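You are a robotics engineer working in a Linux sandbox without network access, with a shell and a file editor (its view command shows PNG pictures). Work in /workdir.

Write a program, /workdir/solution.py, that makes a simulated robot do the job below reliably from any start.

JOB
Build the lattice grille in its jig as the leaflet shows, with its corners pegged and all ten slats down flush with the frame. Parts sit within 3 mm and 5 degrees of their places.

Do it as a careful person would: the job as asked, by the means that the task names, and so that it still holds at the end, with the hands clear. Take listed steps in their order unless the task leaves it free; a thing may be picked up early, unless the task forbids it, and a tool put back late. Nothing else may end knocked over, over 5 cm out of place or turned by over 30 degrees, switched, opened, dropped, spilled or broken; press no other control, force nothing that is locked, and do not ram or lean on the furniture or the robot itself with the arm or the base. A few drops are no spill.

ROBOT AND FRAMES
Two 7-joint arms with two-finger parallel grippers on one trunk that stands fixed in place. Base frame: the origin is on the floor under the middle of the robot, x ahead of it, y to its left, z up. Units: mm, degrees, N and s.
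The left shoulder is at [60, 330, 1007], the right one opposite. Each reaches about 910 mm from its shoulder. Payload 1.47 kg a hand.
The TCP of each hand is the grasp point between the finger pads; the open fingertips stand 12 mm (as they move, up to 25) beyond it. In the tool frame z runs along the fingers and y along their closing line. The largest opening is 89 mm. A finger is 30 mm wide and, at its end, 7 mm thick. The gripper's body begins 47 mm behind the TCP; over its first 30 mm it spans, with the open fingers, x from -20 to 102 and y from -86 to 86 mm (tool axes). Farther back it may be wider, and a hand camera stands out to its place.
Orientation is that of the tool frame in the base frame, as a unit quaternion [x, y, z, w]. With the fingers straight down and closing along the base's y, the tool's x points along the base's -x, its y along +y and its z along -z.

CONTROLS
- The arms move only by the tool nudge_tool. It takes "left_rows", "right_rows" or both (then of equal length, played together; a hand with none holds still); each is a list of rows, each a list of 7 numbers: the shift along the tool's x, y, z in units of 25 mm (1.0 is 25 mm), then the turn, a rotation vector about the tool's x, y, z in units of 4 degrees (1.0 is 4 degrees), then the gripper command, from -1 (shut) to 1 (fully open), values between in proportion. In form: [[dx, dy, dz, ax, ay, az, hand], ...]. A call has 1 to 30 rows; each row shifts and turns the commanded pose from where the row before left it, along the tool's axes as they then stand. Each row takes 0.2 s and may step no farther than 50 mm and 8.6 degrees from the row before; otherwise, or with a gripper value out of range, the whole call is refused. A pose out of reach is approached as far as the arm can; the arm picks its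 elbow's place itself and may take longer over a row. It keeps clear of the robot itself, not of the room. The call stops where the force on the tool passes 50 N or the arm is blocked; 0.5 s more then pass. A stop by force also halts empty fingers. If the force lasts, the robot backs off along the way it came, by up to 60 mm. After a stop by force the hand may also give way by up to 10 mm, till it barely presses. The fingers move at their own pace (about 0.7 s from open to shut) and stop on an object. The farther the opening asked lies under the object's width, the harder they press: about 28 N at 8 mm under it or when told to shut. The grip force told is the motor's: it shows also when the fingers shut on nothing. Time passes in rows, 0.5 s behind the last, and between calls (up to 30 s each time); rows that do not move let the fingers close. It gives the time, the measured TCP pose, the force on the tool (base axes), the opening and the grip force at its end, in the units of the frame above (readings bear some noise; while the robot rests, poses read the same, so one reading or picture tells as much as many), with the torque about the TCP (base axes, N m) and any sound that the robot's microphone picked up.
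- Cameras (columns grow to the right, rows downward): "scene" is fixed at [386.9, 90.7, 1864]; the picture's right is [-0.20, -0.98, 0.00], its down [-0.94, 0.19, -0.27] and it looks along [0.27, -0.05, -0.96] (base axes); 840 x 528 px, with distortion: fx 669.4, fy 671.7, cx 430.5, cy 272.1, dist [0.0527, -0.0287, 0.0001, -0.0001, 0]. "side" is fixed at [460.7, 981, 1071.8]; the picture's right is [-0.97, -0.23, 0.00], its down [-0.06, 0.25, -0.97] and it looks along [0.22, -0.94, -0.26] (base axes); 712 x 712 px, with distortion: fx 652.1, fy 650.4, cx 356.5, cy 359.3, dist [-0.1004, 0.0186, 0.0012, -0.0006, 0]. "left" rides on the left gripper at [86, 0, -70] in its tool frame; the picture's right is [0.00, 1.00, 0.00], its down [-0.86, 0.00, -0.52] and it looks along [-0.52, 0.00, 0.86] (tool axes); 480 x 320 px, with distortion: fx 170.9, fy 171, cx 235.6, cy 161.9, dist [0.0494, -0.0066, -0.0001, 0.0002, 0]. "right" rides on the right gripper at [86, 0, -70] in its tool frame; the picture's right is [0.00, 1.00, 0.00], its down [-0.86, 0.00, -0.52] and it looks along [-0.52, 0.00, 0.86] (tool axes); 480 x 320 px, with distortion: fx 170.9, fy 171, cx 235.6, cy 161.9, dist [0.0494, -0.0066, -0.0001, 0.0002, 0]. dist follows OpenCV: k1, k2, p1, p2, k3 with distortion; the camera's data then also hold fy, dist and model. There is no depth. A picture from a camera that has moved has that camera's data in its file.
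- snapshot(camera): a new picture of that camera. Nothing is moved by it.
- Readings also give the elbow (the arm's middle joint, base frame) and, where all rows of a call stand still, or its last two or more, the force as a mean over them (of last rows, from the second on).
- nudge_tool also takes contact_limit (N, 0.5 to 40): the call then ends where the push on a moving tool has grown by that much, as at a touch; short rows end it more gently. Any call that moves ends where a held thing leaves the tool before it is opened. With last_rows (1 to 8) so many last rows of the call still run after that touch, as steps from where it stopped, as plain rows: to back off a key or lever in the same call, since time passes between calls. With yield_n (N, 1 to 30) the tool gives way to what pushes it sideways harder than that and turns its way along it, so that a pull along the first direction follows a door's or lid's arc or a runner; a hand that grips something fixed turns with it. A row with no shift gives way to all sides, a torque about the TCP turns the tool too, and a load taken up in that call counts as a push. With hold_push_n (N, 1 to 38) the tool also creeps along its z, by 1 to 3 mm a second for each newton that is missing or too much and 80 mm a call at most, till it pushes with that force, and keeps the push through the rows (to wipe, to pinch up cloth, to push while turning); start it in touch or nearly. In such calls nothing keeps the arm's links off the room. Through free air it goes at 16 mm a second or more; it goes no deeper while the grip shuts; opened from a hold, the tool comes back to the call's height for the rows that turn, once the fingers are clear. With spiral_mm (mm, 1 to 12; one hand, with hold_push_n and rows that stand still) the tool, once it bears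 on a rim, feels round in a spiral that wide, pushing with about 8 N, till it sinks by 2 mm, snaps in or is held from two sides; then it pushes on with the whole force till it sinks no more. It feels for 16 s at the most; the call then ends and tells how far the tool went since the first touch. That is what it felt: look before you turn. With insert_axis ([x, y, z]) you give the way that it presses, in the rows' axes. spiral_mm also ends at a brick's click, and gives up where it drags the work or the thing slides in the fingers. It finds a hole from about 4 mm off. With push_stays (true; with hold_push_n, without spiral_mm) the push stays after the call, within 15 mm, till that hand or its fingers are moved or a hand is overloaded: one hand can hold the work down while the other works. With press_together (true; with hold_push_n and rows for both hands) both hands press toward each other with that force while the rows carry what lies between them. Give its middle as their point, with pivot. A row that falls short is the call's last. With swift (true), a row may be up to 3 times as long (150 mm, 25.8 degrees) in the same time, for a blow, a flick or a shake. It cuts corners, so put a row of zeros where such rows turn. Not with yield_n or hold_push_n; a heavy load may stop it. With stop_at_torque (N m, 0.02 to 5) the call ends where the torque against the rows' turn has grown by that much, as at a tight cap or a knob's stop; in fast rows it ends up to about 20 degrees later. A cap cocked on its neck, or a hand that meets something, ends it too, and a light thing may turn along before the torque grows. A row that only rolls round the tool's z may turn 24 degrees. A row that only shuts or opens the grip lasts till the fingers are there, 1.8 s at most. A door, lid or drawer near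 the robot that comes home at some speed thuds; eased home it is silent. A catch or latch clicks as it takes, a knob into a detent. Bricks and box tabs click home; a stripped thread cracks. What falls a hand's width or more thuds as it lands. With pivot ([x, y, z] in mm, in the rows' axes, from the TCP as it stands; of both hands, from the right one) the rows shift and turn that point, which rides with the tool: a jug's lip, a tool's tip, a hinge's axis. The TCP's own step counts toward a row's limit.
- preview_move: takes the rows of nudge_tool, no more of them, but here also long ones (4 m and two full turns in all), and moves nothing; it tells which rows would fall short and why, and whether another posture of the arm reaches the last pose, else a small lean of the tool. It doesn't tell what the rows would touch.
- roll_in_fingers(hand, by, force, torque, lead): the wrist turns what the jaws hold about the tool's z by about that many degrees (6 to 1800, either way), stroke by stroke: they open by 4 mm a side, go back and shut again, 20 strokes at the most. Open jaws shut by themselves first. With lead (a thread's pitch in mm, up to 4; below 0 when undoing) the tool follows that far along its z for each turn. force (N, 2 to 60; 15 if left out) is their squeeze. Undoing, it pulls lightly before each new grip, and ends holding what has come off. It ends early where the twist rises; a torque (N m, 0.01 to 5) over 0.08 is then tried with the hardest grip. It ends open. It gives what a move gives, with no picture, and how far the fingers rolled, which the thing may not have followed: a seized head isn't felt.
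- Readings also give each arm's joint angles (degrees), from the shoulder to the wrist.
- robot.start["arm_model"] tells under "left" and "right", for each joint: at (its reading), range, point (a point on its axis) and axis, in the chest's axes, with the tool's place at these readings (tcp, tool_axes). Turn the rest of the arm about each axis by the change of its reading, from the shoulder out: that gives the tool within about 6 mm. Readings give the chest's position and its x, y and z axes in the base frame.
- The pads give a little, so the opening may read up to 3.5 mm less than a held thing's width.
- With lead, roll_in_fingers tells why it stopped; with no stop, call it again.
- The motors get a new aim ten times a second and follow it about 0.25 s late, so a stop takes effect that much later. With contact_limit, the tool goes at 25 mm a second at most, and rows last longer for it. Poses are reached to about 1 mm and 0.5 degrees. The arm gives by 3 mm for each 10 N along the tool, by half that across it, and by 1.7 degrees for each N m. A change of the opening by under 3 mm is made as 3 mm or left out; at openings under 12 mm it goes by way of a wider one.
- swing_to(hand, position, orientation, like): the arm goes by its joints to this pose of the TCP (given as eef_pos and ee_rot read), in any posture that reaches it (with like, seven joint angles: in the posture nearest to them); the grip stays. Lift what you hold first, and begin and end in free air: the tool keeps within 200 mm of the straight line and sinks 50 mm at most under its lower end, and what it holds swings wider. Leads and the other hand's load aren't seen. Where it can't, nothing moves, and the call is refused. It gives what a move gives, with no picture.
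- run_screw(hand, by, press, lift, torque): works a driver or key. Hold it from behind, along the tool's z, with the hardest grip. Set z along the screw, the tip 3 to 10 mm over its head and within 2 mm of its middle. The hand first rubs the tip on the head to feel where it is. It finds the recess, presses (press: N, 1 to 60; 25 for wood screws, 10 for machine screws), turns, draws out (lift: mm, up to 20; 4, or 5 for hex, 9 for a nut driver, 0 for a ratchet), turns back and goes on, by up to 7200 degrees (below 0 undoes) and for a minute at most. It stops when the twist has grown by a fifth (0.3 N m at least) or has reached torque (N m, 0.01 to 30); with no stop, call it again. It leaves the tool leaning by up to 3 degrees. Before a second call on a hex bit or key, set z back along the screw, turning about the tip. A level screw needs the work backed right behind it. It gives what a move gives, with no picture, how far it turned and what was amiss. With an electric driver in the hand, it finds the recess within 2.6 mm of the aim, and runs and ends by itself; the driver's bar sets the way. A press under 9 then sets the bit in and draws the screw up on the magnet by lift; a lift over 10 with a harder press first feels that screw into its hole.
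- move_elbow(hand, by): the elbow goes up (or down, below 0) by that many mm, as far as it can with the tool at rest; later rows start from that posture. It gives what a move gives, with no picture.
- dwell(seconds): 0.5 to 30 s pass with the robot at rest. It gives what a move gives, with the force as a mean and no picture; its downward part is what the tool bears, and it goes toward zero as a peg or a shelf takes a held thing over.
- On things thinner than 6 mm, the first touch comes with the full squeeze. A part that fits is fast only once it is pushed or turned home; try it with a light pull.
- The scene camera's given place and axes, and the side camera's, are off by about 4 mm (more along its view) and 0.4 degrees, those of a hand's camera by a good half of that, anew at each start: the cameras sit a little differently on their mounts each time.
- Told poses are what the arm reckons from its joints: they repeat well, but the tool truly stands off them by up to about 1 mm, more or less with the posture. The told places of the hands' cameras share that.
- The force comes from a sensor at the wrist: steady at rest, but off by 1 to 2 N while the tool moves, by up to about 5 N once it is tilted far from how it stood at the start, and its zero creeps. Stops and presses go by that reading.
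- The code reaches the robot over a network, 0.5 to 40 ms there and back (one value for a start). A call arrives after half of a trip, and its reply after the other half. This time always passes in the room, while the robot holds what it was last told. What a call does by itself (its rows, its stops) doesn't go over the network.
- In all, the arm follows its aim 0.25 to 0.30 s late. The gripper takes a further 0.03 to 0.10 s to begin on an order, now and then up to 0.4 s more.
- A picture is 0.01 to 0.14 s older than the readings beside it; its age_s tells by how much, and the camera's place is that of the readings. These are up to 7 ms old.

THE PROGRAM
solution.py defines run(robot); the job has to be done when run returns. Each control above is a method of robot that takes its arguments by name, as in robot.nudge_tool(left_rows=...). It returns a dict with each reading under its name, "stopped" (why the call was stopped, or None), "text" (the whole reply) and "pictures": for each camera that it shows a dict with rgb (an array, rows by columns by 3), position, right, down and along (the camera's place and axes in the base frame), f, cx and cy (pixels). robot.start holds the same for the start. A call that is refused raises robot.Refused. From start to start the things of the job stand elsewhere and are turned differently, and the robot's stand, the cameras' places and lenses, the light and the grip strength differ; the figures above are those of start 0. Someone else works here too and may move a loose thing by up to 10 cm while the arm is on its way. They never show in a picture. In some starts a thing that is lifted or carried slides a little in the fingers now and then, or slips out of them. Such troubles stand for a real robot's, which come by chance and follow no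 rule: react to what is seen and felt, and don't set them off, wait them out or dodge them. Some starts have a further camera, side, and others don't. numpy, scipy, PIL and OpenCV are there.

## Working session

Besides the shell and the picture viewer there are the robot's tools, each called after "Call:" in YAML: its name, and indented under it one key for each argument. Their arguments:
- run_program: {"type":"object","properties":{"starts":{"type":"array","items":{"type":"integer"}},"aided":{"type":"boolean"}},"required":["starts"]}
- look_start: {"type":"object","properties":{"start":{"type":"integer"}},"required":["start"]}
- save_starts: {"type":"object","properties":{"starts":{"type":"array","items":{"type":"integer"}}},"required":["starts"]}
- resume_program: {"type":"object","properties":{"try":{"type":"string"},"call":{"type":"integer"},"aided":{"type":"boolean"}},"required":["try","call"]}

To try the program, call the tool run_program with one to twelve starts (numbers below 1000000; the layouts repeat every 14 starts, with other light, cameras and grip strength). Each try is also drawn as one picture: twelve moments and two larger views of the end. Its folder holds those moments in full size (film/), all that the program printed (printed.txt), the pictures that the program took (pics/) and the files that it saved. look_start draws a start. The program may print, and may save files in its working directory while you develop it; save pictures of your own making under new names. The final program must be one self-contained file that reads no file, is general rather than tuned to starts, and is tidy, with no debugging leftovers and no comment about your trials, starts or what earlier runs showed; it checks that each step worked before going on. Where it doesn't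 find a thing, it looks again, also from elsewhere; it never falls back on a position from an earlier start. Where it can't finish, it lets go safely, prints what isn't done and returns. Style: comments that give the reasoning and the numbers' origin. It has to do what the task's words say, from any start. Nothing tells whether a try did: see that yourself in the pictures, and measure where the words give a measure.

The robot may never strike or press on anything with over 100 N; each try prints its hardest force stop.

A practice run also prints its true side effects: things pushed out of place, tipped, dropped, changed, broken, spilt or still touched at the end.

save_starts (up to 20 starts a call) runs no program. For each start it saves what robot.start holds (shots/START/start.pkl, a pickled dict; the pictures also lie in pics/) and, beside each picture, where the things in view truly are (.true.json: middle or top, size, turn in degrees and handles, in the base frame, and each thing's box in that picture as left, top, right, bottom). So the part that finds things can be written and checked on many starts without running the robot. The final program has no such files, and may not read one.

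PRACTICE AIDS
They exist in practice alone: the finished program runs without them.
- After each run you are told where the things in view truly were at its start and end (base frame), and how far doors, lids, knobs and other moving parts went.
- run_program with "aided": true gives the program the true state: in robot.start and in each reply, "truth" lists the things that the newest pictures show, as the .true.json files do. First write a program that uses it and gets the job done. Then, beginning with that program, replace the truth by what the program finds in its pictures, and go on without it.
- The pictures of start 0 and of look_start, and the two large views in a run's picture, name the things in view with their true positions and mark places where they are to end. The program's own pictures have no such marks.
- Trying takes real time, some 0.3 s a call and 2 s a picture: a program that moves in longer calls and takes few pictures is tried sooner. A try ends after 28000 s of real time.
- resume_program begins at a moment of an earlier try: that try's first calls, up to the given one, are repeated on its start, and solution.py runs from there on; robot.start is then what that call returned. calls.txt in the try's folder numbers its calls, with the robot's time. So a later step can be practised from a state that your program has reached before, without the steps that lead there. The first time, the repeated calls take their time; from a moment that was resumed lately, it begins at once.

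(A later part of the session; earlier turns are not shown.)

```bash
cd /workdir; ls -la . dev dev/src runs; cat dev/src/10_geometry.py dev/src/20_shapes.py
```

```text
.:
total 36
drwxr-xr-x  7 agent agent 4096 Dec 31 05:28 .
drwxr-xr-x 22 root  root  4096 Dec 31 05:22 ..
drwxr-xr-x  4 agent agent 4096 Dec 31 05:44 dev
drwxr-xr-x  2 agent agent 4096 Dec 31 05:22 pics
drwxr-xr-x  6 agent agent 4096 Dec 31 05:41 runs
drwxr-xr-x 22 agent agent 4096 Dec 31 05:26 shots
-rw-r--r--  1 agent agent 6286 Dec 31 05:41 solution.py
drwxr-xr-x  3 agent agent 4096 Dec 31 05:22 start0

dev:
total 80
drwxr-xr-x 4 agent agent 4096 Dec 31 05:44 .
drwxr-xr-x 7 agent agent 4096 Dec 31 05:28 ..
-rw-r--r-- 1 agent agent 1179 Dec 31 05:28 e1.py
-rw-r--r-- 1 agent agent 2424 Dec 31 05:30 e2.py
-rw-r--r-- 1 agent agent 2878 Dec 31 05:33 e3.py
-rw-r--r-- 1 agent agent 1712 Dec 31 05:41 e4.py
-rw-r--r-- 1 agent agent  602 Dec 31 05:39 geo.json
-rw-r--r-- 1 agent agent 3531 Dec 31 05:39 geo.pkl
-rw-r--r-- 1 agent agent 4535 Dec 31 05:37 geo.py
-rw-r--r-- 1 agent agent 1140 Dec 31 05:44 lib.py
-rw-r--r-- 1 agent agent  695 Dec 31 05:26 mont.py
drwxr-xr-x 2 agent agent 4096 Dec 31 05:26 out
-rw-r--r-- 1 agent agent 1248 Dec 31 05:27 rect.py
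drwxr-xr-x 2 agent agent 4096 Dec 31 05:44 src
-rw-r--r-- 1 agent agent  728 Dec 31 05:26 tab.py
-rw-r--r-- 1 agent agent 6062 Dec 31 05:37 v0.py
-rw-r--r-- 1 agent agent 4574 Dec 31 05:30 xlib.py

dev/src:
total 36
drwxr-xr-x 2 agent agent  4096 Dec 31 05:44 .
drwxr-xr-x 4 agent agent  4096 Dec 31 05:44 ..
-rw-r--r-- 1 agent agent  1547 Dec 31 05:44 10_geometry.py
-rw-r--r-- 1 agent agent 10180 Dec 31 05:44 20_shapes.py
-rw-r--r-- 1 agent agent 11090 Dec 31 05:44 30_vision.py

runs:
total 24
drwxr-xr-x 6 agent agent 4096 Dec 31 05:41 .
drwxr-xr-x 7 agent agent 4096 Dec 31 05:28 ..
drwxr-xr-x 4 agent agent 4096 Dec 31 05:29 002_start0
drwxr-xr-x 4 agent agent 4096 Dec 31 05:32 003_start0
drwxr-xr-x 4 agent agent 4096 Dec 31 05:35 004_start0
drwxr-xr-x 4 agent agent 4096 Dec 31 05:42 005_start0
import itertools

import cv2
import numpy as np
from scipy.ndimage import gaussian_filter1d
from scipy.spatial.transform import Rotation

# ---------------------------------------------------------------------------
# Poses: 4 x 4 matrices in the base frame, mm and degrees
# ---------------------------------------------------------------------------

inv = np.linalg.inv
norm = np.linalg.norm


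def step(x=0.0, y=0.0, z=0.0, rx=0.0, ry=0.0, rz=0.0):
    """The pose with this origin and this rotation vector."""
    pose = np.eye(4)
    pose[:3, :3] = cv2.Rodrigues(np.radians([rx, ry, rz]))[0]
    pose[:3, 3] = x, y, z
    return pose


def between(a, b):
    """The six numbers of the step that leads from a to b, in a's axes."""
    d = inv(a) @ b
    return np.r_[d[:3, 3], Rotation.from_matrix(d[:3, :3]).as_rotvec(degrees=True)]


def apply(pose, points):
    return np.asarray(points, float) @ pose[:3, :3].T + pose[:3, 3]


def raised(pose, height):
    return step(z=height) @ pose


def heading(vector):
    return np.degrees(np.arctan2(vector[1], vector[0]))


def wrapped(angle):
    return (angle + 180) % 360 - 180


def unit(v):
    return v / np.maximum(norm(v, axis=-1, keepdims=True), 1e-9)


def dot(a, b):
    return (a * b).sum(-1)


def tilt_of(pose):
    return np.degrees(np.arccos(np.clip(pose[2, 2], -1, 1)))


def grid(*axes):
    return np.array(list(itertools.product(*axes)), float)


def row(count, pitch):
    """Evenly spaced places, centred on zero."""
    return (np.arange(count) - (count - 1) / 2) * pitch


# ---------------------------------------------------------------------------
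# The things: sizes were measured by fitting these models to close pictures
# ---------------------------------------------------------------------------

BENCH_Z = 740.0       # the bench top; the jig's fit corrects it
PITCH = 33.4          # from slat to slat, both ways
BAR_WIDTH, BAR_HEIGHT, LAP = 24.0, 28.0, 14.0
SLAT_WIDTH, SLAT_HEIGHT = 8.0, 24.0
NOTCH = 8.8           # so a slat has 0.4 mm of play to each side
RAIL_X, STILE_Y = 91.4, 125.0   # the frame's centre lines in the jig
BOARD, STOP_HEIGHT = 8.8, 9.4
RACK_PITCH, RACK_FLOOR = 38.0, 6.0
PEG_PITCH, PEG_FLOOR, SHANK = 46.0, 3.0, 24.0

# Colours of upward faces under middling light; only their ratios are used.
(GREEN, OAK, SHADED_OAK, PLY, BLUE, MAPLE, WALNUT, RACK_WOOD, PINE, EBONY, HOLE) = range(11)
COLOURS = np.array([(74, 86, 68), (176, 130, 72), (110, 80, 45), (136, 98, 58), (72, 92, 108),
                    (186, 164, 122), (88, 58, 42), (112, 82, 52), (184, 152, 92), (60, 48, 42),
                    (50, 36, 22)], np.float32)
SIDE_SHADE = 0.55     # upright faces get about half the light


class Boxes:
    """A shape made of boxes (x0, x1, y0, y1, z0, z1, colour) and bored holes.

    Its origin is the middle of its underside; x runs along its length.
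    """

    def __init__(self, name, boxes, holes=(), turns=(0,)):
        self.name, self.holes, self.turns = name, holes, turns
        boxes = np.array(boxes, float)
        self.low, self.high = np.sort(boxes[:, :6].reshape(-1, 3, 2)).transpose(2, 0, 1)
        self.colours = boxes[:, 6].astype(int)
        self.bounds = np.array([self.low.min(0), self.high.max(0)])
        self.size = self.bounds[1] - self.bounds[0]
        self.outline = None

    def contains(self, points, margin=0.0):
        points = points[:, None]
        return ((points > self.low - margin) & (points < self.high + margin)).all(2).any(1)

    def edges(self, eye):
        """Points every 2.5 mm on the outer edges, and the edges' directions."""
        if self.outline is None:
            cuts = [np.unique(np.r_[self.low[:, a], self.high[:, a]].round(3)) for a in range(3)]
            points, directions = [], []
            for a in range(3):
                spots = np.concatenate([(c + d) / 2 + row(int((d - c + 0.5) / 2.5), 2.5)
                                        for c, d in zip(cuts[a], cuts[a][1:])])
                trial = grid(*[spots if b == a else cuts[b] for b in range(3)])
                around = grid(*[[0] if b == a else [-0.02, 0.02] for b in range(3)])
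                # On an outer edge just one of the four quarters around is solid.
                points.append(trial[sum(self.contains(trial + q) for q in around) == 1])
                directions.append(np.tile(np.eye(3)[a], (len(points[-1]), 1)))
            self.outline = np.vstack(points), np.vstack(directions)
        return self.outline

    def hit(self, eye, rays):
        """Per ray: distance (inf for a miss), normal, colour and a number for the face."""
        a, b = (self.low - eye) / rays[:, None], (self.high - eye) / rays[:, None]
        enter = np.minimum(a, b)
        far = enter.max(2)
        far[(far > np.maximum(a, b).min(2)) | (far < 0)] = np.inf
        each, box = np.arange(len(rays)), far.argmin(1)
        far, axis = far[each, box], enter[each, box].argmax(1)
        spot = eye + np.minimum(far, 1e4)[:, None] * rays
        colour, face = self.colours[box], 1000 * axis + spot[each, axis].round(1)
        for *centre, radius in self.holes:
            bored = (axis == 2) & (norm(spot - centre, axis=1) < radius)
            colour[bored], face[bored] = HOLE, 3000
        return far, -np.eye(3)[axis] * np.sign(rays), colour, face


class Cones:
    """A round shape made of cone frusta (z0, z1, radius at z0, radius at z1)."""

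    def __init__(self, name, cones, colour):
        self.name, self.cones, self.colours = name, cones, [colour]
        self.turns = range(0, 360, 30)
        radius = np.max(np.array(cones)[:, 2:])
        self.bounds = np.array([(-radius, -radius, 0), (radius, radius, cones[-1][1])])
        self.size = self.bounds[1] - self.bounds[0]

    def contains(self, points, margin=0.0):
        out, z = norm(points[:, :2], axis=1) - margin, points[:, 2]
        return np.any([(z > z0 - margin) & (z < z1 + margin) & (out < max(r0, r1))
                       for z0, z1, r0, r1 in self.cones], axis=0)

    def edges(self, eye):
        """Points on the rims and on the flanks' outline as seen from eye."""
        points, directions = [], []
        for z0, z1, r0, r1 in self.cones:
            for (z, r), a in itertools.product([(z0, r0), (z1, r1)], row(24, np.pi / 12)):
                points.append((r * np.cos(a), r * np.sin(a), z))
                directions.append((-np.sin(a), np.cos(a), 0))
            slope = (r1 - r0) / (z1 - z0)
            graze = (r0 + slope * (eye[2] - z0)) / max(norm(eye[:2]), 1e-6)
            if abs(graze) < 1:
                for z, side in grid(np.arange(z0 + 1, z1, 1.5), (-1, 1)):
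                    a = np.arctan2(eye[1], eye[0]) + side * np.arccos(graze)
                    r = r0 + slope * (z - z0)
                    points.append((r * np.cos(a), r * np.sin(a), z))
                    directions.append((slope * np.cos(a), slope * np.sin(a), 1))
        return np.array(points), np.array(directions)

    def hit(self, eye, rays):
        """As Boxes.hit."""
        fars, normals = [], []
        for z0, z1, r0, r1 in self.cones:
            for z, r, sign in (z0, r0, -1), (z1, r1, 1):
                far = (z - eye[2]) / rays[:, 2]
                met = norm(eye[:2] + far[:, None] * rays[:, :2], axis=1) < r
                fars.append(np.where(met, far, np.inf))
                normals.append(np.tile([0.0, 0.0, sign], (len(rays), 1)))
            slope = (r1 - r0) / (z1 - z0)
            r, growth = r0 + slope * (eye[2] - z0), slope * rays[:, 2]
            a = dot(rays[:, :2], rays[:, :2]) - growth ** 2
            b = rays[:, :2] @ eye[:2] - r * growth
            root = b * b - a * (eye[:2] @ eye[:2] - r * r)
            far = (-b - np.sqrt(abs(root))) / a
            spot = eye + far[:, None] * rays
            fars.append(np.where((root > 0) & (spot[:, 2] > z0) & (spot[:, 2] < z1), far, np.inf))
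            normals.append(unit(spot * [1, 1, 0]))
        each, face = np.arange(len(rays)), np.argmin(fars, axis=0)
        return (np.array(fars)[face, each], np.array(normals)[face, each],
                np.full(len(rays), self.colours[0]), face)


def teeth(half_length, notches, width=NOTCH):
    """The stretches (from, to) that a row of notches leaves standing."""
    flanks = (row(notches, PITCH)[:, None] + [-width / 2, width / 2]).ravel()
    return np.r_[-half_length, flanks, half_length].reshape(-1, 2)


def frame_bar(name, hole_x, notches, lap_z):
    """A rail or stile: notches on its +y side, a bored half lap at each end."""
    w, shoulder, floor = BAR_WIDTH / 2, hole_x - 12.45, BAR_HEIGHT - SLAT_HEIGHT
    boxes = [(-shoulder, shoulder, -w, 4, 0, BAR_HEIGHT, OAK),
             (-shoulder, shoulder, 4, w, 0, floor, SHADED_OAK)]
    boxes += [(a, b, 4, w, floor, BAR_HEIGHT, OAK) for a, b in teeth(shoulder, notches)]
    boxes += [(s * shoulder, s * (hole_x + w), -w, w, lap_z, lap_z + LAP, OAK) for s in (-1, 1)]
    holes = [(s * hole_x, 0, z, 4.1) for s in (-1, 1) for z in (lap_z, lap_z + LAP)]
    return Boxes(name, boxes, holes)


def slat(name, half_length, notches, width, comb_z, colour):
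    """A slat, notched through the half of its height that begins at comb_z."""
    w, half = SLAT_WIDTH / 2, SLAT_HEIGHT / 2
    boxes = [(-half_length, half_length, -w, w, half - comb_z, SLAT_HEIGHT - comb_z, colour)]
    boxes += [(a, b, -w, w, comb_z, comb_z + half, colour)
              for a, b in teeth(half_length, notches, width)]
    return Boxes(name, boxes, turns=(0, 180))


RAIL = frame_bar("rail", STILE_Y, 6, 0)
STILE = frame_bar("stile", RAIL_X, 4, LAP)
MAPLE_SLAT = slat("maple slat", 86.8, 4, NOTCH, SLAT_HEIGHT / 2, MAPLE)
WALNUT_SLAT = slat("walnut slat", 120.3, 6, 9.0, 0, WALNUT)
PEG = Cones("peg", [(0, 1.5, 2.4, 3.6), (1.5, SHANK, 3.6, 3.6), (SHANK, 36, 7.4, 6.2)], EBONY)
PEG_BLOCK = Boxes("peg block", [(-88, 88, -17.1, 17.1, 0, 27, PINE)], turns=(0, 180))
MAPLE_RACK = Boxes("maple rack", [(-52, 52, -109, 109, 0, 13.6, RACK_WOOD)], turns=(0, 180))
WALNUT_RACK = Boxes("walnut rack", [(-62, 62, -71, 71, 0, 13.6, RACK_WOOD)], turns=(0, 180))
JIG = Boxes("jig", [(-121.9, 121.9, -155.5, 155.5, 0, BOARD, PLY)] + [
    (a * x0, a * x1, b * y0, b * y1, BOARD, BOARD + STOP_HEIGHT, BLUE)
    for a, b in grid((-1, 1), (-1, 1))
    for x0, x1, y0, y1 in [(104.6, 117.7, 94, 138.1), (74.6, 117.7, 138.1, 151.3),
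                           (67.9, 78.7, 58.1, 75.5)]], turns=(0, 180))
BENCH = Boxes("bench", [(-3000, 3000, -3000, 3000, -30, 0, GREEN)])


def finger_length(gap):
    """How far the tips stand beyond the TCP, from touching the bench at these openings."""
    return np.interp(gap, [0, 24, 40, 60, 89], [25.0, 25.4, 24.3, 21.3, 12.5])


def gripper_shape(gap, margin):
    """Pads, their backs, links and housing, in tool axes, grown by margin."""
    tip, pad = finger_length(gap), gap / 2
    fingers = [(15.5, pad, pad + 7, tip - 40, tip), (8.5, pad, pad + 13.5, tip - 42, tip - 7.5),
               (15, pad, pad + 20, tip - 50, tip - 38), (15, min(pad, 12), pad + 32, -60, tip - 47),
               (9, pad, 54 + 0.36 * gap, -65, tip - 56)]
    boxes = [(-x - margin, x + margin, s * (y0 - margin), s * (y1 + margin), z0, z1 + margin, HOLE)
             for x, y0, y1, z0, z1 in fingers for s in (-1, 1)]
    boxes += [(-22 - margin, 22 + margin, -54, 54, -70, -45 + margin, HOLE),
              (-37, 33 + margin, -56, 56, -150, -62 + margin, HOLE)]
    return Boxes("gripper", boxes)


class Thing:
    """A shape and where it is believed to be."""

    def __init__(self, shape, pose):
        self.shape, self.pose = shape, pose

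    def at(self, *point):
        return apply(self.pose, point)

    def corners(self):
        return apply(self.pose, grid(*self.shape.bounds.T))
```

```bash
cd /workdir; cat dev/src/30_vision.py; cat dev/lib.py; cat dev/xlib.py; cat dev/mont.py
```

```text
# ---------------------------------------------------------------------------
# Seeing: the models' edges are laid over a picture and drawn onto its edges
# ---------------------------------------------------------------------------

# Log colours are mixed into brightness, red against green and green against
# blue. Hue counts more, because the shading of a face is only roughly known.
TONE_MIX = np.array([[0.25, 0.3, 0.15], [1.6, -1.6, 0.0], [0.0, 1.0, -1.0]], np.float32)
EDGE_SIGMA = 0.6      # px; three times the scatter, as neighbours' errors are alike


def tone(rgb):
    """Colour in a form whose differences don't depend on exposure or colour cast."""
    return np.log(np.maximum(rgb, 0) + 10) @ TONE_MIX.T


def cast(things, eye, rays):
    """What each ray meets first: distance, number of the thing, face, upness and colour."""
    far, who = np.full(len(rays), 1e5), np.full(len(rays), -1)
    face, up, colour = np.zeros(len(rays)), np.ones(len(rays)), np.zeros(len(rays), int)
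    for number, thing in enumerate(things):
        origin, local = apply(inv(thing.pose), eye), rays @ thing.pose[:3, :3] + 1e-12
        a, b = (thing.shape.bounds[:, None] - origin) / local
        leave = np.maximum(a, b).min(1)
        some = np.flatnonzero((np.minimum(a, b).max(1) < np.minimum(leave, far)) & (leave > 0))
        if len(some):
            distance, normal, paint, side = thing.shape.hit(origin, local[some])
            first = distance < far[some]
            some = some[first]
            far[some], who[some], face[some] = distance[first], number, side[first]
            up[some], colour[some] = normal[first] @ thing.pose[2, :3], paint[first]
    return far, who, face, up, colour


class Offset:
    """A small unknown correction of a camera's pose; fit() treats it as it does a thing."""

    def __init__(self):
        self.pose = np.eye(4)


class View:
    """A picture. mount corrects its camera's told pose, slop the arm's error in this posture."""

    def __init__(self, picture, mount):
        self.rgb = picture["rgb"].astype(np.float32)
        self.matrix = np.array([[picture["f"], 0, picture["cx"]],
                                [0, picture.get("fy", picture["f"]), picture["cy"]], [0, 0, 1]])
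        self.distortion = np.array(picture.get("dist", np.zeros(5)), float)
        self.told = step(*picture["position"])
        axes = np.c_[picture["right"], picture["down"], picture["along"]]
        self.told[:3, :3] = Rotation.from_matrix(axes).as_matrix()
        self.mount, self.slop = mount, Offset()
        self.screens = []     # parts of the robot that stand in the picture

    @property
    def pose(self):
        return self.told @ self.mount.pose @ self.slop.pose

    def project(self, points):
        local = apply(inv(self.pose), points)
        x, y = np.moveaxis(local[..., :2] / np.maximum(local[..., 2:], 1e-3), -1, 0)
        k1, k2, p1, p2, k3 = self.distortion
        r2 = np.minimum(x * x + y * y, 4)    # the polynomial holds only inside the picture
        k = 1 + r2 * (k1 + r2 * (k2 + r2 * k3))
        bent = np.stack([x * k + 2 * p1 * x * y + p2 * (r2 + 2 * x * x),
                         y * k + 2 * p2 * x * y + p1 * (r2 + 2 * y * y)], -1)
        return bent * self.matrix.diagonal()[:2] + self.matrix[:2, 2]

    def rays(self, pixels):
        flat = cv2.undistortPointsIter(pixels.reshape(-1, 1, 2), self.matrix, self.distortion,
                                       None, None, (cv2.TERM_CRITERIA_COUNT, 12, 0))[:, 0]
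        return unit(np.c_[flat, np.ones(len(flat))]) @ self.pose[:3, :3].T

    def shows(self, pixels, border=5):
        return ((pixels > border) & (pixels < np.array(self.rgb.shape[1::-1]) - border - 1)).all(-1)

    def flow(self, points, pose):
        """Pixels that points move per mm or degree of a step of pose: points x 6 x 2."""
        here, local = self.project(points), apply(inv(pose), points)
        return np.stack([self.project(apply(pose @ step(*small), local)) - here
                         for small in 0.01 * np.eye(6)], 1) / 0.01


def sample(image, pixels, how=cv2.INTER_LINEAR):
    spots = pixels.reshape(len(pixels), -1, 2).astype(np.float32)
    return cv2.remap(image, spots, None, how).reshape(*pixels.shape[:-1], -1)


class Outline:
    """The edge points of a thing that a view should show, and the change of tone across each."""

    def __init__(self, view, thing, others):
        self.view = view
        eye = view.pose[:3, 3]
        points, directions = thing.shape.edges(apply(inv(thing.pose), eye))
        points = apply(thing.pose, points)
        pixels = view.project(points)
        along = view.project(points + directions @ thing.pose[:3, :3].T) - pixels
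        depth = norm(points - eye, axis=1)
        # Edges seen nearly end on have no clear direction.
        keep = view.shows(pixels) & (norm(along, axis=1) * depth > 0.35 * view.matrix[0, 0])
        points, pixels, along, depth = points[keep], pixels[keep], unit(along[keep]), depth[keep]
        across, change = along[:, ::-1] * [-1, 1], np.zeros((0, 3))
        keep = np.zeros(0, bool)
        if len(points):
            # Rays just beside the edge tell whether it is in sight; rays 2 px
            # off tell whether another edge lies near enough to blur into it.
            beside = pixels[:, None] + across[:, None] * np.array([[-2], [-0.05], [0.05], [2]])
            scene = [thing] + view.screens + [other for other in others if other is not thing]
            far, who, face, up, colour = (
                a.reshape(-1, 4) for a in cast(scene, eye, view.rays(beside)))
            face = face + 1e4 * who
            shade = np.interp(up, [0.2, 0.8], [SIDE_SHADE, 1])
            tones = tone(COLOURS[colour] * shade[..., None])
            change = tones[:, 2] - tones[:, 1]
            on_edge = abs(far[:, 1:3] - depth[:, None]) < 1.5
            own = who[:, 1:3] == 0
            # Where a face stands on another thing, the edge is lost in shadow.
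            foot = on_edge.all(1) & ~own.all(1) & (own & (up[:, 1:3] < 0.5)).any(1)
            keep = ((on_edge & own).any(1) & (far[:, 1:3].min(1) > depth - 1.5) & ~foot
                    & (face[:, 0] == face[:, 1]) & (face[:, 2] == face[:, 3])
                    & ~((who > 0) & (who <= len(view.screens))).any(1)
                    & (norm(change, axis=1) > 0.12))
        self.points, self.pixels, self.change = points[keep], pixels[keep], change[keep]
        self.along, self.across = along[keep], across[keep]

    def __len__(self):
        return len(self.points)

    def measure(self, reach):
        """Per point: how many pixels across the true edge lies, and whether one was found."""
        ticks = np.arange(-reach - 2, reach + 2.01, 0.25)
        spots = (self.pixels[:, None, None] + self.across[:, None, None] * ticks[:, None, None]
                 + self.along[:, None, None] * row(3, 1.0)[:, None])
        profile = sample(self.view.rgb, spots, cv2.INTER_CUBIC).mean(2)
        steep = norm(gaussian_filter1d(profile, 2.8, axis=1, order=1), axis=2)
        tones = tone(gaussian_filter1d(profile, 2.0, axis=1))
        seen = tones[:, 14:-2] - tones[:, 2:-14]      # over 1.5 px to each side
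        share = dot(seen, self.change[:, None]) / dot(self.change, self.change)[:, None]
        before, here, after = steep[:, 7:-9], steep[:, 8:-8], steep[:, 9:-7]
        ticks = ticks[8:-8]
        worth = ((here >= before) & (here > after) & (share > 0.25)) * np.minimum(share, 1)
        each, best = np.arange(len(self)), (worth * np.exp(-(ticks / reach) ** 2)).argmax(1)
        peak = 0.125 * (before - after) / np.minimum(before - 2 * here + after, -1e-6)
        return ticks[best] + np.clip(peak[each, best], -0.2, 0.2), worth[each, best] > 0

    def agreement(self):
        """The share of these points at which the picture has the expected edge."""
        if len(self) < 8:
            return 0.0
        miss, found = self.measure(1.5)
        return float(np.mean(found & (abs(miss) < 1)))


def search(view, thing, others, steps):
    """Move the thing by that one of the steps after which its outline fits best."""
    outline = Outline(view, thing, others)
    if len(outline) < 8:
        return
    # Edges along the thing are many and those across it few; both get the same say.
    flow = view.flow(outline.points, thing.pose)
    crosswise = abs(dot(unit(flow[:, 0]), outline.across)) > 0.5
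    some = np.concatenate([kind[::len(kind) // 90 + 1] for kind in
                           (np.flatnonzero(crosswise), np.flatnonzero(~crosswise))])
    spots = outline.pixels[some] + np.einsum("sk,pkc->spc", steps, flow[some], optimize=True)
    tones, side = tone(cv2.GaussianBlur(view.rgb, (0, 0), 0.8)), 1.5 * outline.across[some]
    change = outline.change[some].astype(np.float32)
    share = dot(sample(tones, spots + side) - sample(tones, spots - side), change)
    score = (np.clip(share / dot(change, change), -0.3, 0.8) * view.shows(spots)).mean(1)
    # Among equals, the smallest step wins.
    score -= 0.01 * norm(steps / (abs(steps).max(0) + 1e-9), axis=1)
    thing.pose = thing.pose @ step(*steps[score.argmax()])


def fit(views, things, others, slack, reaches=(2.5, 1.5)):
    """Robust least squares on the edges of things, which others may hide.

    slack maps each thing or camera offset that may change to how far its six
    numbers may be off (one sigma). Each round seeks edges within its reach.
    """
    free = list(slack)
    first = [item.pose for item in free]
    stiffness = np.maximum(np.concatenate([slack[item] for item in free]), 1e-3) ** -2.0
    for reach in reaches:
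        slopes, misses = [np.zeros((0, 6 * len(free)))], [np.zeros(0)]
        for view, thing in itertools.product(views, things):
            outline = Outline(view, thing, others)
            if len(outline):
                miss, found = outline.measure(reach)
                slope = np.zeros((len(outline), len(free), 6))
                for item, pose, sign in ((thing, thing.pose, 1), (view.mount, view.pose, -1),
                                         (view.slop, view.pose, -1)):
                    if item in slack:
                        slope[:, free.index(item)] = sign * dot(view.flow(outline.points, pose),
                                                                outline.across[:, None])
                slopes.append(slope[found].reshape(-1, 6 * len(free)))
                misses.append(miss[found])
        slope, miss = np.vstack(slopes), np.concatenate(misses)
        gone = np.concatenate([between(pose, item.pose) for pose, item in zip(first, free)])
        change = np.zeros(len(gone))
        for scale in reach, reach / 2, 0.6, 0.6:
            weight = (1 + ((miss - slope @ change) / scale) ** 2) ** -2 / EDGE_SIGMA ** 2
            change = np.linalg.solve((slope.T * weight) @ slope + np.diag(stiffness),
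                                     (slope.T * weight) @ miss - stiffness * gone)
        for item, small in zip(free, change.reshape(-1, 6)):
            item.pose = item.pose @ step(*small)

"""dev: load the sources as one namespace"""
import glob,pickle,json,sys,os
for _f in sorted(glob.glob('/workdir/dev/src/[1-9]*.py')): exec(compile(open(_f).read(),_f,'exec'))
from mont import mont
np.set_printoptions(precision=2,suppress=True,linewidth=170)
SHAPES={'long frame rail':RAIL,'short frame stile':STILE,'maple slat':MAPLE_SLAT,'walnut slat':WALNUT_SLAT,'corner peg':PEG}
def shot(s):
    st=pickle.load(open(f'/workdir/shots/{s}/start.pkl','rb')); th={}
    for f in glob.glob(f'/workdir/shots/{s}/pics/*.true.json'):
        for t in json.load(open(f))['things']: th[t['name'],tuple(t['centre'])]=t
    return st,[Thing(SHAPES[t['name']],step(*t['centre'][:2],t['foot_top_z'][0],rz=t['yaw'])) for t in th.values()]
def draw(view,things,others,sc=2):
    im=cv2.resize(view.rgb[...,::-1].astype(np.uint8),None,fx=sc,fy=sc,interpolation=cv2.INTER_CUBIC)
    for t in things:
        o=Outline(view,t,others)
        if len(o):
            m,f=o.measure(1.5)
            for p,ok in zip(o.pixels,f&(abs(m)<1)): cv2.circle(im,tuple(((p+.5)*sc-.5).round().astype(int).tolist()),1,(0,255,255) if ok else (0,0,255),-1)
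    return im
import numpy as np, pickle, time, os
from scipy.spatial.transform import Rotation as Rot
np.set_printoptions(precision=2,suppress=True,linewidth=160)
DOWN=np.diag([-1.,1,-1])
def Rz(a): return Rot.from_euler('z',a,degrees=True).as_matrix()
def Ry(a): return Rot.from_euler('y',a,degrees=True).as_matrix()
def Rx(a): return Rot.from_euler('x',a,degrees=True).as_matrix()
class X:
    def __init__(s,robot):
        s.r=robot; s.last=dict(robot.start); s.log=[]; s.grip={h:(1.0 if s.last[h+'_finger_gap']>85 else (-1.0 if s.last[h+'_finger_force']>5 else s.last[h+'_finger_gap']/44.5-1)) for h in('left','right')}
    def pose(s,h):
        return Rot.from_quat(s.last[h+'_ee_rot']).as_matrix(),np.array(s.last[h+'_eef_pos'])
    def take(s,r,tag=''):
        s.last.update(r); s.log.append((tag,r)); return r
    def show(s,h,tag=''):
        l=s.last
        print(tag,h,'t',l['time'],'p',l[h+'_eef_pos'],'q',l[h+'_ee_rot'],'F',l[h+'_wrist_force'],'T',l[h+'_torque'],'gap',l[h+'_finger_gap'],l[h+'_finger_force'],'j',l[h+'_joint angles'],'stop',l['stopped'])
    def rows(s,h,R,p,step=40,astep=8,n=None):
        R0,p0=s.pose(h)
        if R is None: R=R0
        p=np.array(p,float)
        rv=Rot.from_matrix(R0.T@R).as_rotvec()
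        n=n or int(max(1,np.ceil(np.linalg.norm(p-p0)/step),np.ceil(np.degrees(np.linalg.norm(rv))/astep)))
        out=[];Rc=R0
        for i in range(n):
            out.append([*(Rc.T@(p-p0)/n/25),*(np.degrees(rv)/n/4),s.grip[h]])
            Rc=Rc@Rot.from_rotvec(rv/n).as_matrix()
        return [[float(v) for v in r] for r in out]
    def move(s,h,R,p,tag='',step=40,astep=8,n=None,**kw):
        rows=s.rows(h,R,p,step,astep,n)
        for i in range(0,len(rows),30):
            r=s.take(s.r.nudge_tool(**{h+'_rows':rows[i:i+30]},**kw),tag)
            if r['stopped']: break
        Rn,pn=s.pose(h)
        s.show(h,tag+' err %s %.2f'%(pn-np.array(p),0 if R is None else np.degrees(Rot.from_matrix(Rn.T@R).magnitude())))
        return r
    def gap(s,h,g,tag='gap'):
        s.grip[h]=float(np.clip(g/44.5-1,-1,1))
        r=s.take(s.r.nudge_tool(**{h+'_rows':[[0,0,0,0,0,0,s.grip[h]]]}),tag); s.show(h,tag+str(g)); return r
    def swing(s,h,R,p,tag='swing',**kw):
        try:
            r=s.take(s.r.swing_to(hand=h,position=[float(v) for v in p],orientation=[float(v) for v in Rot.from_matrix(R).as_quat()],**kw),tag); s.show(h,tag); return r
        except s.r.Refused as e: print('REFUSED',tag,e)
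    def snap(s,c,tag=''):
        r=s.r.snapshot(camera=c); s.last.update(r); d=dict(s.last); s.log.append(('snap '+tag,d)); return r
    def save(s,n='log.pkl'):
        pickle.dump(s.log,open(n,'wb'))
def tool(az,pitch=0,roll=0):
    return Rz(az)@Rx(roll)@Ry(-pitch)@np.diag([1.,-1,-1])
def split(R):
    z=R[:,2]; ax=np.cross([0,0,-1.],z); n=np.linalg.norm(ax)
    rv=ax/n*np.arctan2(n,-z[2]) if n>1e-9 else np.zeros(3)
    M=Rot.from_rotvec(-rv).as_matrix()@R
    return rv,np.degrees(np.arctan2(M[1,0],M[0,0]))
SH={'left':np.array([60,330,1007.]),'right':np.array([60,-330,1007.])}
def wrap(a): return (a+180)%360-180
def stretch(h,R,p):
    d=SH[h]-(np.array(p)-247*R[:,2]); a=d@R[:,2]; r=np.sqrt(d@d-a*a); return np.hypot(a,r-76)
def _rows(s,h,R,p,step=40,astep=8,n=None):
    R0,p0=s.pose(h); p=np.array(p,float)
    if R is None: R=R0
    v0,t0=split(R0); v1,t1=split(R)
    azi=lambda q:np.degrees(np.arctan2(q[1]-SH[h][1],q[0]-SH[h][0]))
    j=s.last[h+'_joint angles'][6]*(1 if h=='left' else -1)
    t0=azi(p0)+j+wrap(t0-azi(p0)-j); t1=azi(p)+wrap(t1-azi(p))
    if abs(wrap(t1-t0))<20: t1=t0+wrap(t1-t0)
    n=n or int(max(1,np.ceil(np.linalg.norm(p-p0)/step),np.ceil((abs(t1-t0)+np.degrees(np.linalg.norm(v1-v0)))/astep)))
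    out=[];Rc=R0
    for i in range(1,n+1):
        Rn=Rot.from_rotvec(v0+(v1-v0)*i/n).as_matrix()@tool(t0+(t1-t0)*i/n)
        out.append([*(Rc.T@(p-p0)/n/25),*(np.degrees(Rot.from_matrix(Rc.T@Rn).as_rotvec())/4),s.grip[h]]); Rc=Rn
    return [[float(v) for v in r] for r in out]
X.rows=_rows
def _show(s,h,tag=''):
    l=s.last
    print(tag,h[0],'p',l[h+'_eef_pos'],'F',l[h+'_wrist_force'],'T',l[h+'_torque'],'gap',l[h+'_finger_gap'],l[h+'_finger_force'],'j',[int(v) for v in l[h+'_joint angles']],'S%.0f'%stretch(h,*s.pose(h)),(l['stopped'] or '')[:70])
X.show=_show
def _view(s,h,target,az,pitch,roll,dist,tag):
    R=tool(az,pitch,roll); al=R@np.array([-0.5167,0,0.8562])
    p=np.array(target)-dist*al-R@np.array([86,0,-70.])
    if stretch(h,R,p)>644 or p[2]<812+abs(roll): print('skip',tag,az,pitch,roll,p,stretch(h,R,p)); return
    s.move(h,R,p,tag); s.snap(h,tag)
X.view=_view
import cv2,numpy as np,sys
def mont(ims,cols,scale=1.0):
    ims=[cv2.resize(i,None,fx=scale,fy=scale,interpolation=cv2.INTER_AREA if scale<1 else cv2.INTER_CUBIC) for i in ims]
    h=max(i.shape[0] for i in ims); w=max(i.shape[1] for i in ims)
    rows=(len(ims)+cols-1)//cols
    o=np.zeros((rows*h,cols*w,3),np.uint8)
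    for k,i in enumerate(ims):
        r,c=divmod(k,cols); o[r*h:r*h+i.shape[0],c*w:c*w+i.shape[1]]=i
    return o
if __name__=='__main__':
    out=sys.argv[1]; cols=int(sys.argv[2]); sc=float(sys.argv[3])
    ims=[]
    for f in sys.argv[4:]:
        i=cv2.imread(f); cv2.putText(i,f[-34:],(3,14),0,0.45,(0,255,255),1); ims.append(i)
    cv2.imwrite(out,mont(ims,cols,sc))
```

View /workdir/start0/pics/000_scene.png

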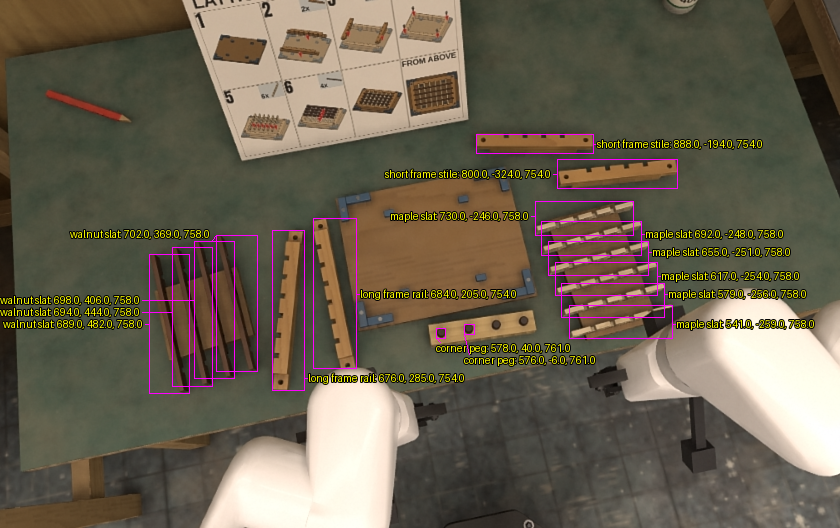

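```bash
cd /workdir; cat dev/rect.py; cat dev/e4.py; ls dev/out runs/003_start0 shots/1 shots/1/pics; python dev/mont.py dev/out/scenes.png 3 0.62 shots/{1,2,3,4,5,6}/pics/*scene.png
```

```text
import cv2,numpy as np,pickle,sys
from mont import mont
def project(p,P):
    d=np.asarray(P,float)-p['position']
    z=d@p['along']; x=d@p['right']/z; y=d@p['down']/z
    k1,k2,p1,p2,k3=p['dist']; r2=x*x+y*y; k=1+r2*(k1+r2*(k2+r2*k3))
    xd=x*k+2*p1*x*y+p2*(r2+2*x*x); yd=y*k+p1*(r2+2*y*y)+2*p2*x*y
    return np.stack([p['f']*xd+p['cx'],p['fy']*yd+p['cy']],-1)
def ortho(p,z,x0=1050,x1=450,y0=620,y1=-520,s=1.0):
    X,Y=np.meshgrid(np.arange(x0,x1,-s),np.arange(y0,y1,-s),indexing='ij')
    uv=project(p,np.stack([X,Y,np.full_like(X,z,dtype=float)],-1)).astype(np.float32)
    return cv2.remap(p['rgb'],uv[...,0],uv[...,1],cv2.INTER_CUBIC)
if __name__=='__main__':
    ims=[]
    for s in range(14):
        st=pickle.load(open(f'/workdir/shots/{s}/start.pkl','rb'))
        o=ortho(st['pictures']['scene'],756)[...,::-1].copy()
        for x in range(500,1050,100): cv2.line(o,(0,1050-x),(1140,1050-x),(0,255,255),1)
        for y in range(-500,620,100): cv2.line(o,(620-y,0),(620-y,600),(0,255,255) if y else (0,0,255),1)
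        for sy in (330,-330): cv2.circle(o,(620-sy,1050-60),725,(255,0,255),2)
        cv2.putText(o,str(s),(10,40),0,1.4,(255,255,255),3)
        ims.append(o)
    cv2.imwrite('/workdir/dev/out/a.png',mont(ims,3,0.55))
def run(robot):
    x=X(robot)
    h='right'
    tr=lambda r,n:print([(t['centre'],t['yaw'],t['tilt']) for t in r['truth'] if n in t['name']])
    try:
        x.move('left',tool(-90),[560,350,950],'a')
        x.move('right',tool(90),[560,-300,950],'a')
        x.gap(h,0)
        R=tool(-101.8,0,0); R=tool(-101.8,-14,45)
        T=Rz(-101.8); c=np.array([888,-194,740.])
        low=min([R@np.array([a,b,25]) for a in(-15,15) for b in(-7,7)],key=lambda v:v[2])
        p=c+T@np.array([5,12+7,28-4.5])-low
        print(stretch(h,R,p))
        x.move(h,R,p+[-10,0,50],'above'); x.move(h,R,p+[0,0,15],'above'); x.move(h,R,p,'down',step=3,contact_limit=5); x.snap(h)
        x.move(h,R,p+T@np.array([0,-35,0]),'drag',step=4,contact_limit=10);  tr(x.snap(h),'short')
        x.move(h,R,x.pose(h)[1]+[0,0,80],'up'); tr(x.snap(h),'short')
        x.gap(h,30)
        R=tool(35,15); p=np.array([578.4,40.4,768])-R@np.array([-15,0,25.3])-Rz(35)@np.array([9,0,0])
        x.move(h,R,p+[0,0,60],'above'); x.move(h,R,p,'down',step=5,contact_limit=5); x.snap(h)
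        x.gap(h,0); x.snap(h)
        for k in range(3): x.move(h,R,p+[0,0,2*k+2],'pull')
        x.move(h,R,p+[0,0,50],'lift',step=10); tr(x.snap(h),'peg')
        x.move(h,R,[560,-60,950],'a')
        for az in (90,0):
            x.move(h,tool(az),[520,-40,950],'g')
            x.move('left',tool(-90,100),[520,60,880],'g'); x.snap('left','peg')
            x.move('left',tool(-90,100),[520,200,900],'g')
        x.move('left',tool(-90),[560,350,950],'a')
        x.move(h,R,p+[0,0,50],'back');x.move(h,R,p+[0,0,30],'back');x.move(h,R,p+[0,0,-1],'put',step=3,contact_limit=6)
        x.gap(h,30); x.move(h,R,p+[0,0,60],'up')
    finally:
        x.save()
dev/out:
a.png
b.png

runs/003_start0:
calls.txt
film
film.png
log.pkl
pics
printed.txt
solution.py

shots/1:
pics
start.pkl

shots/1/pics:
000_left.json
000_left.png
000_left.true.json
000_right.json
000_right.png
000_right.true.json
000_scene.json
000_scene.png
000_scene.true.json
000_side.json
000_side.png
000_side.true.json
```

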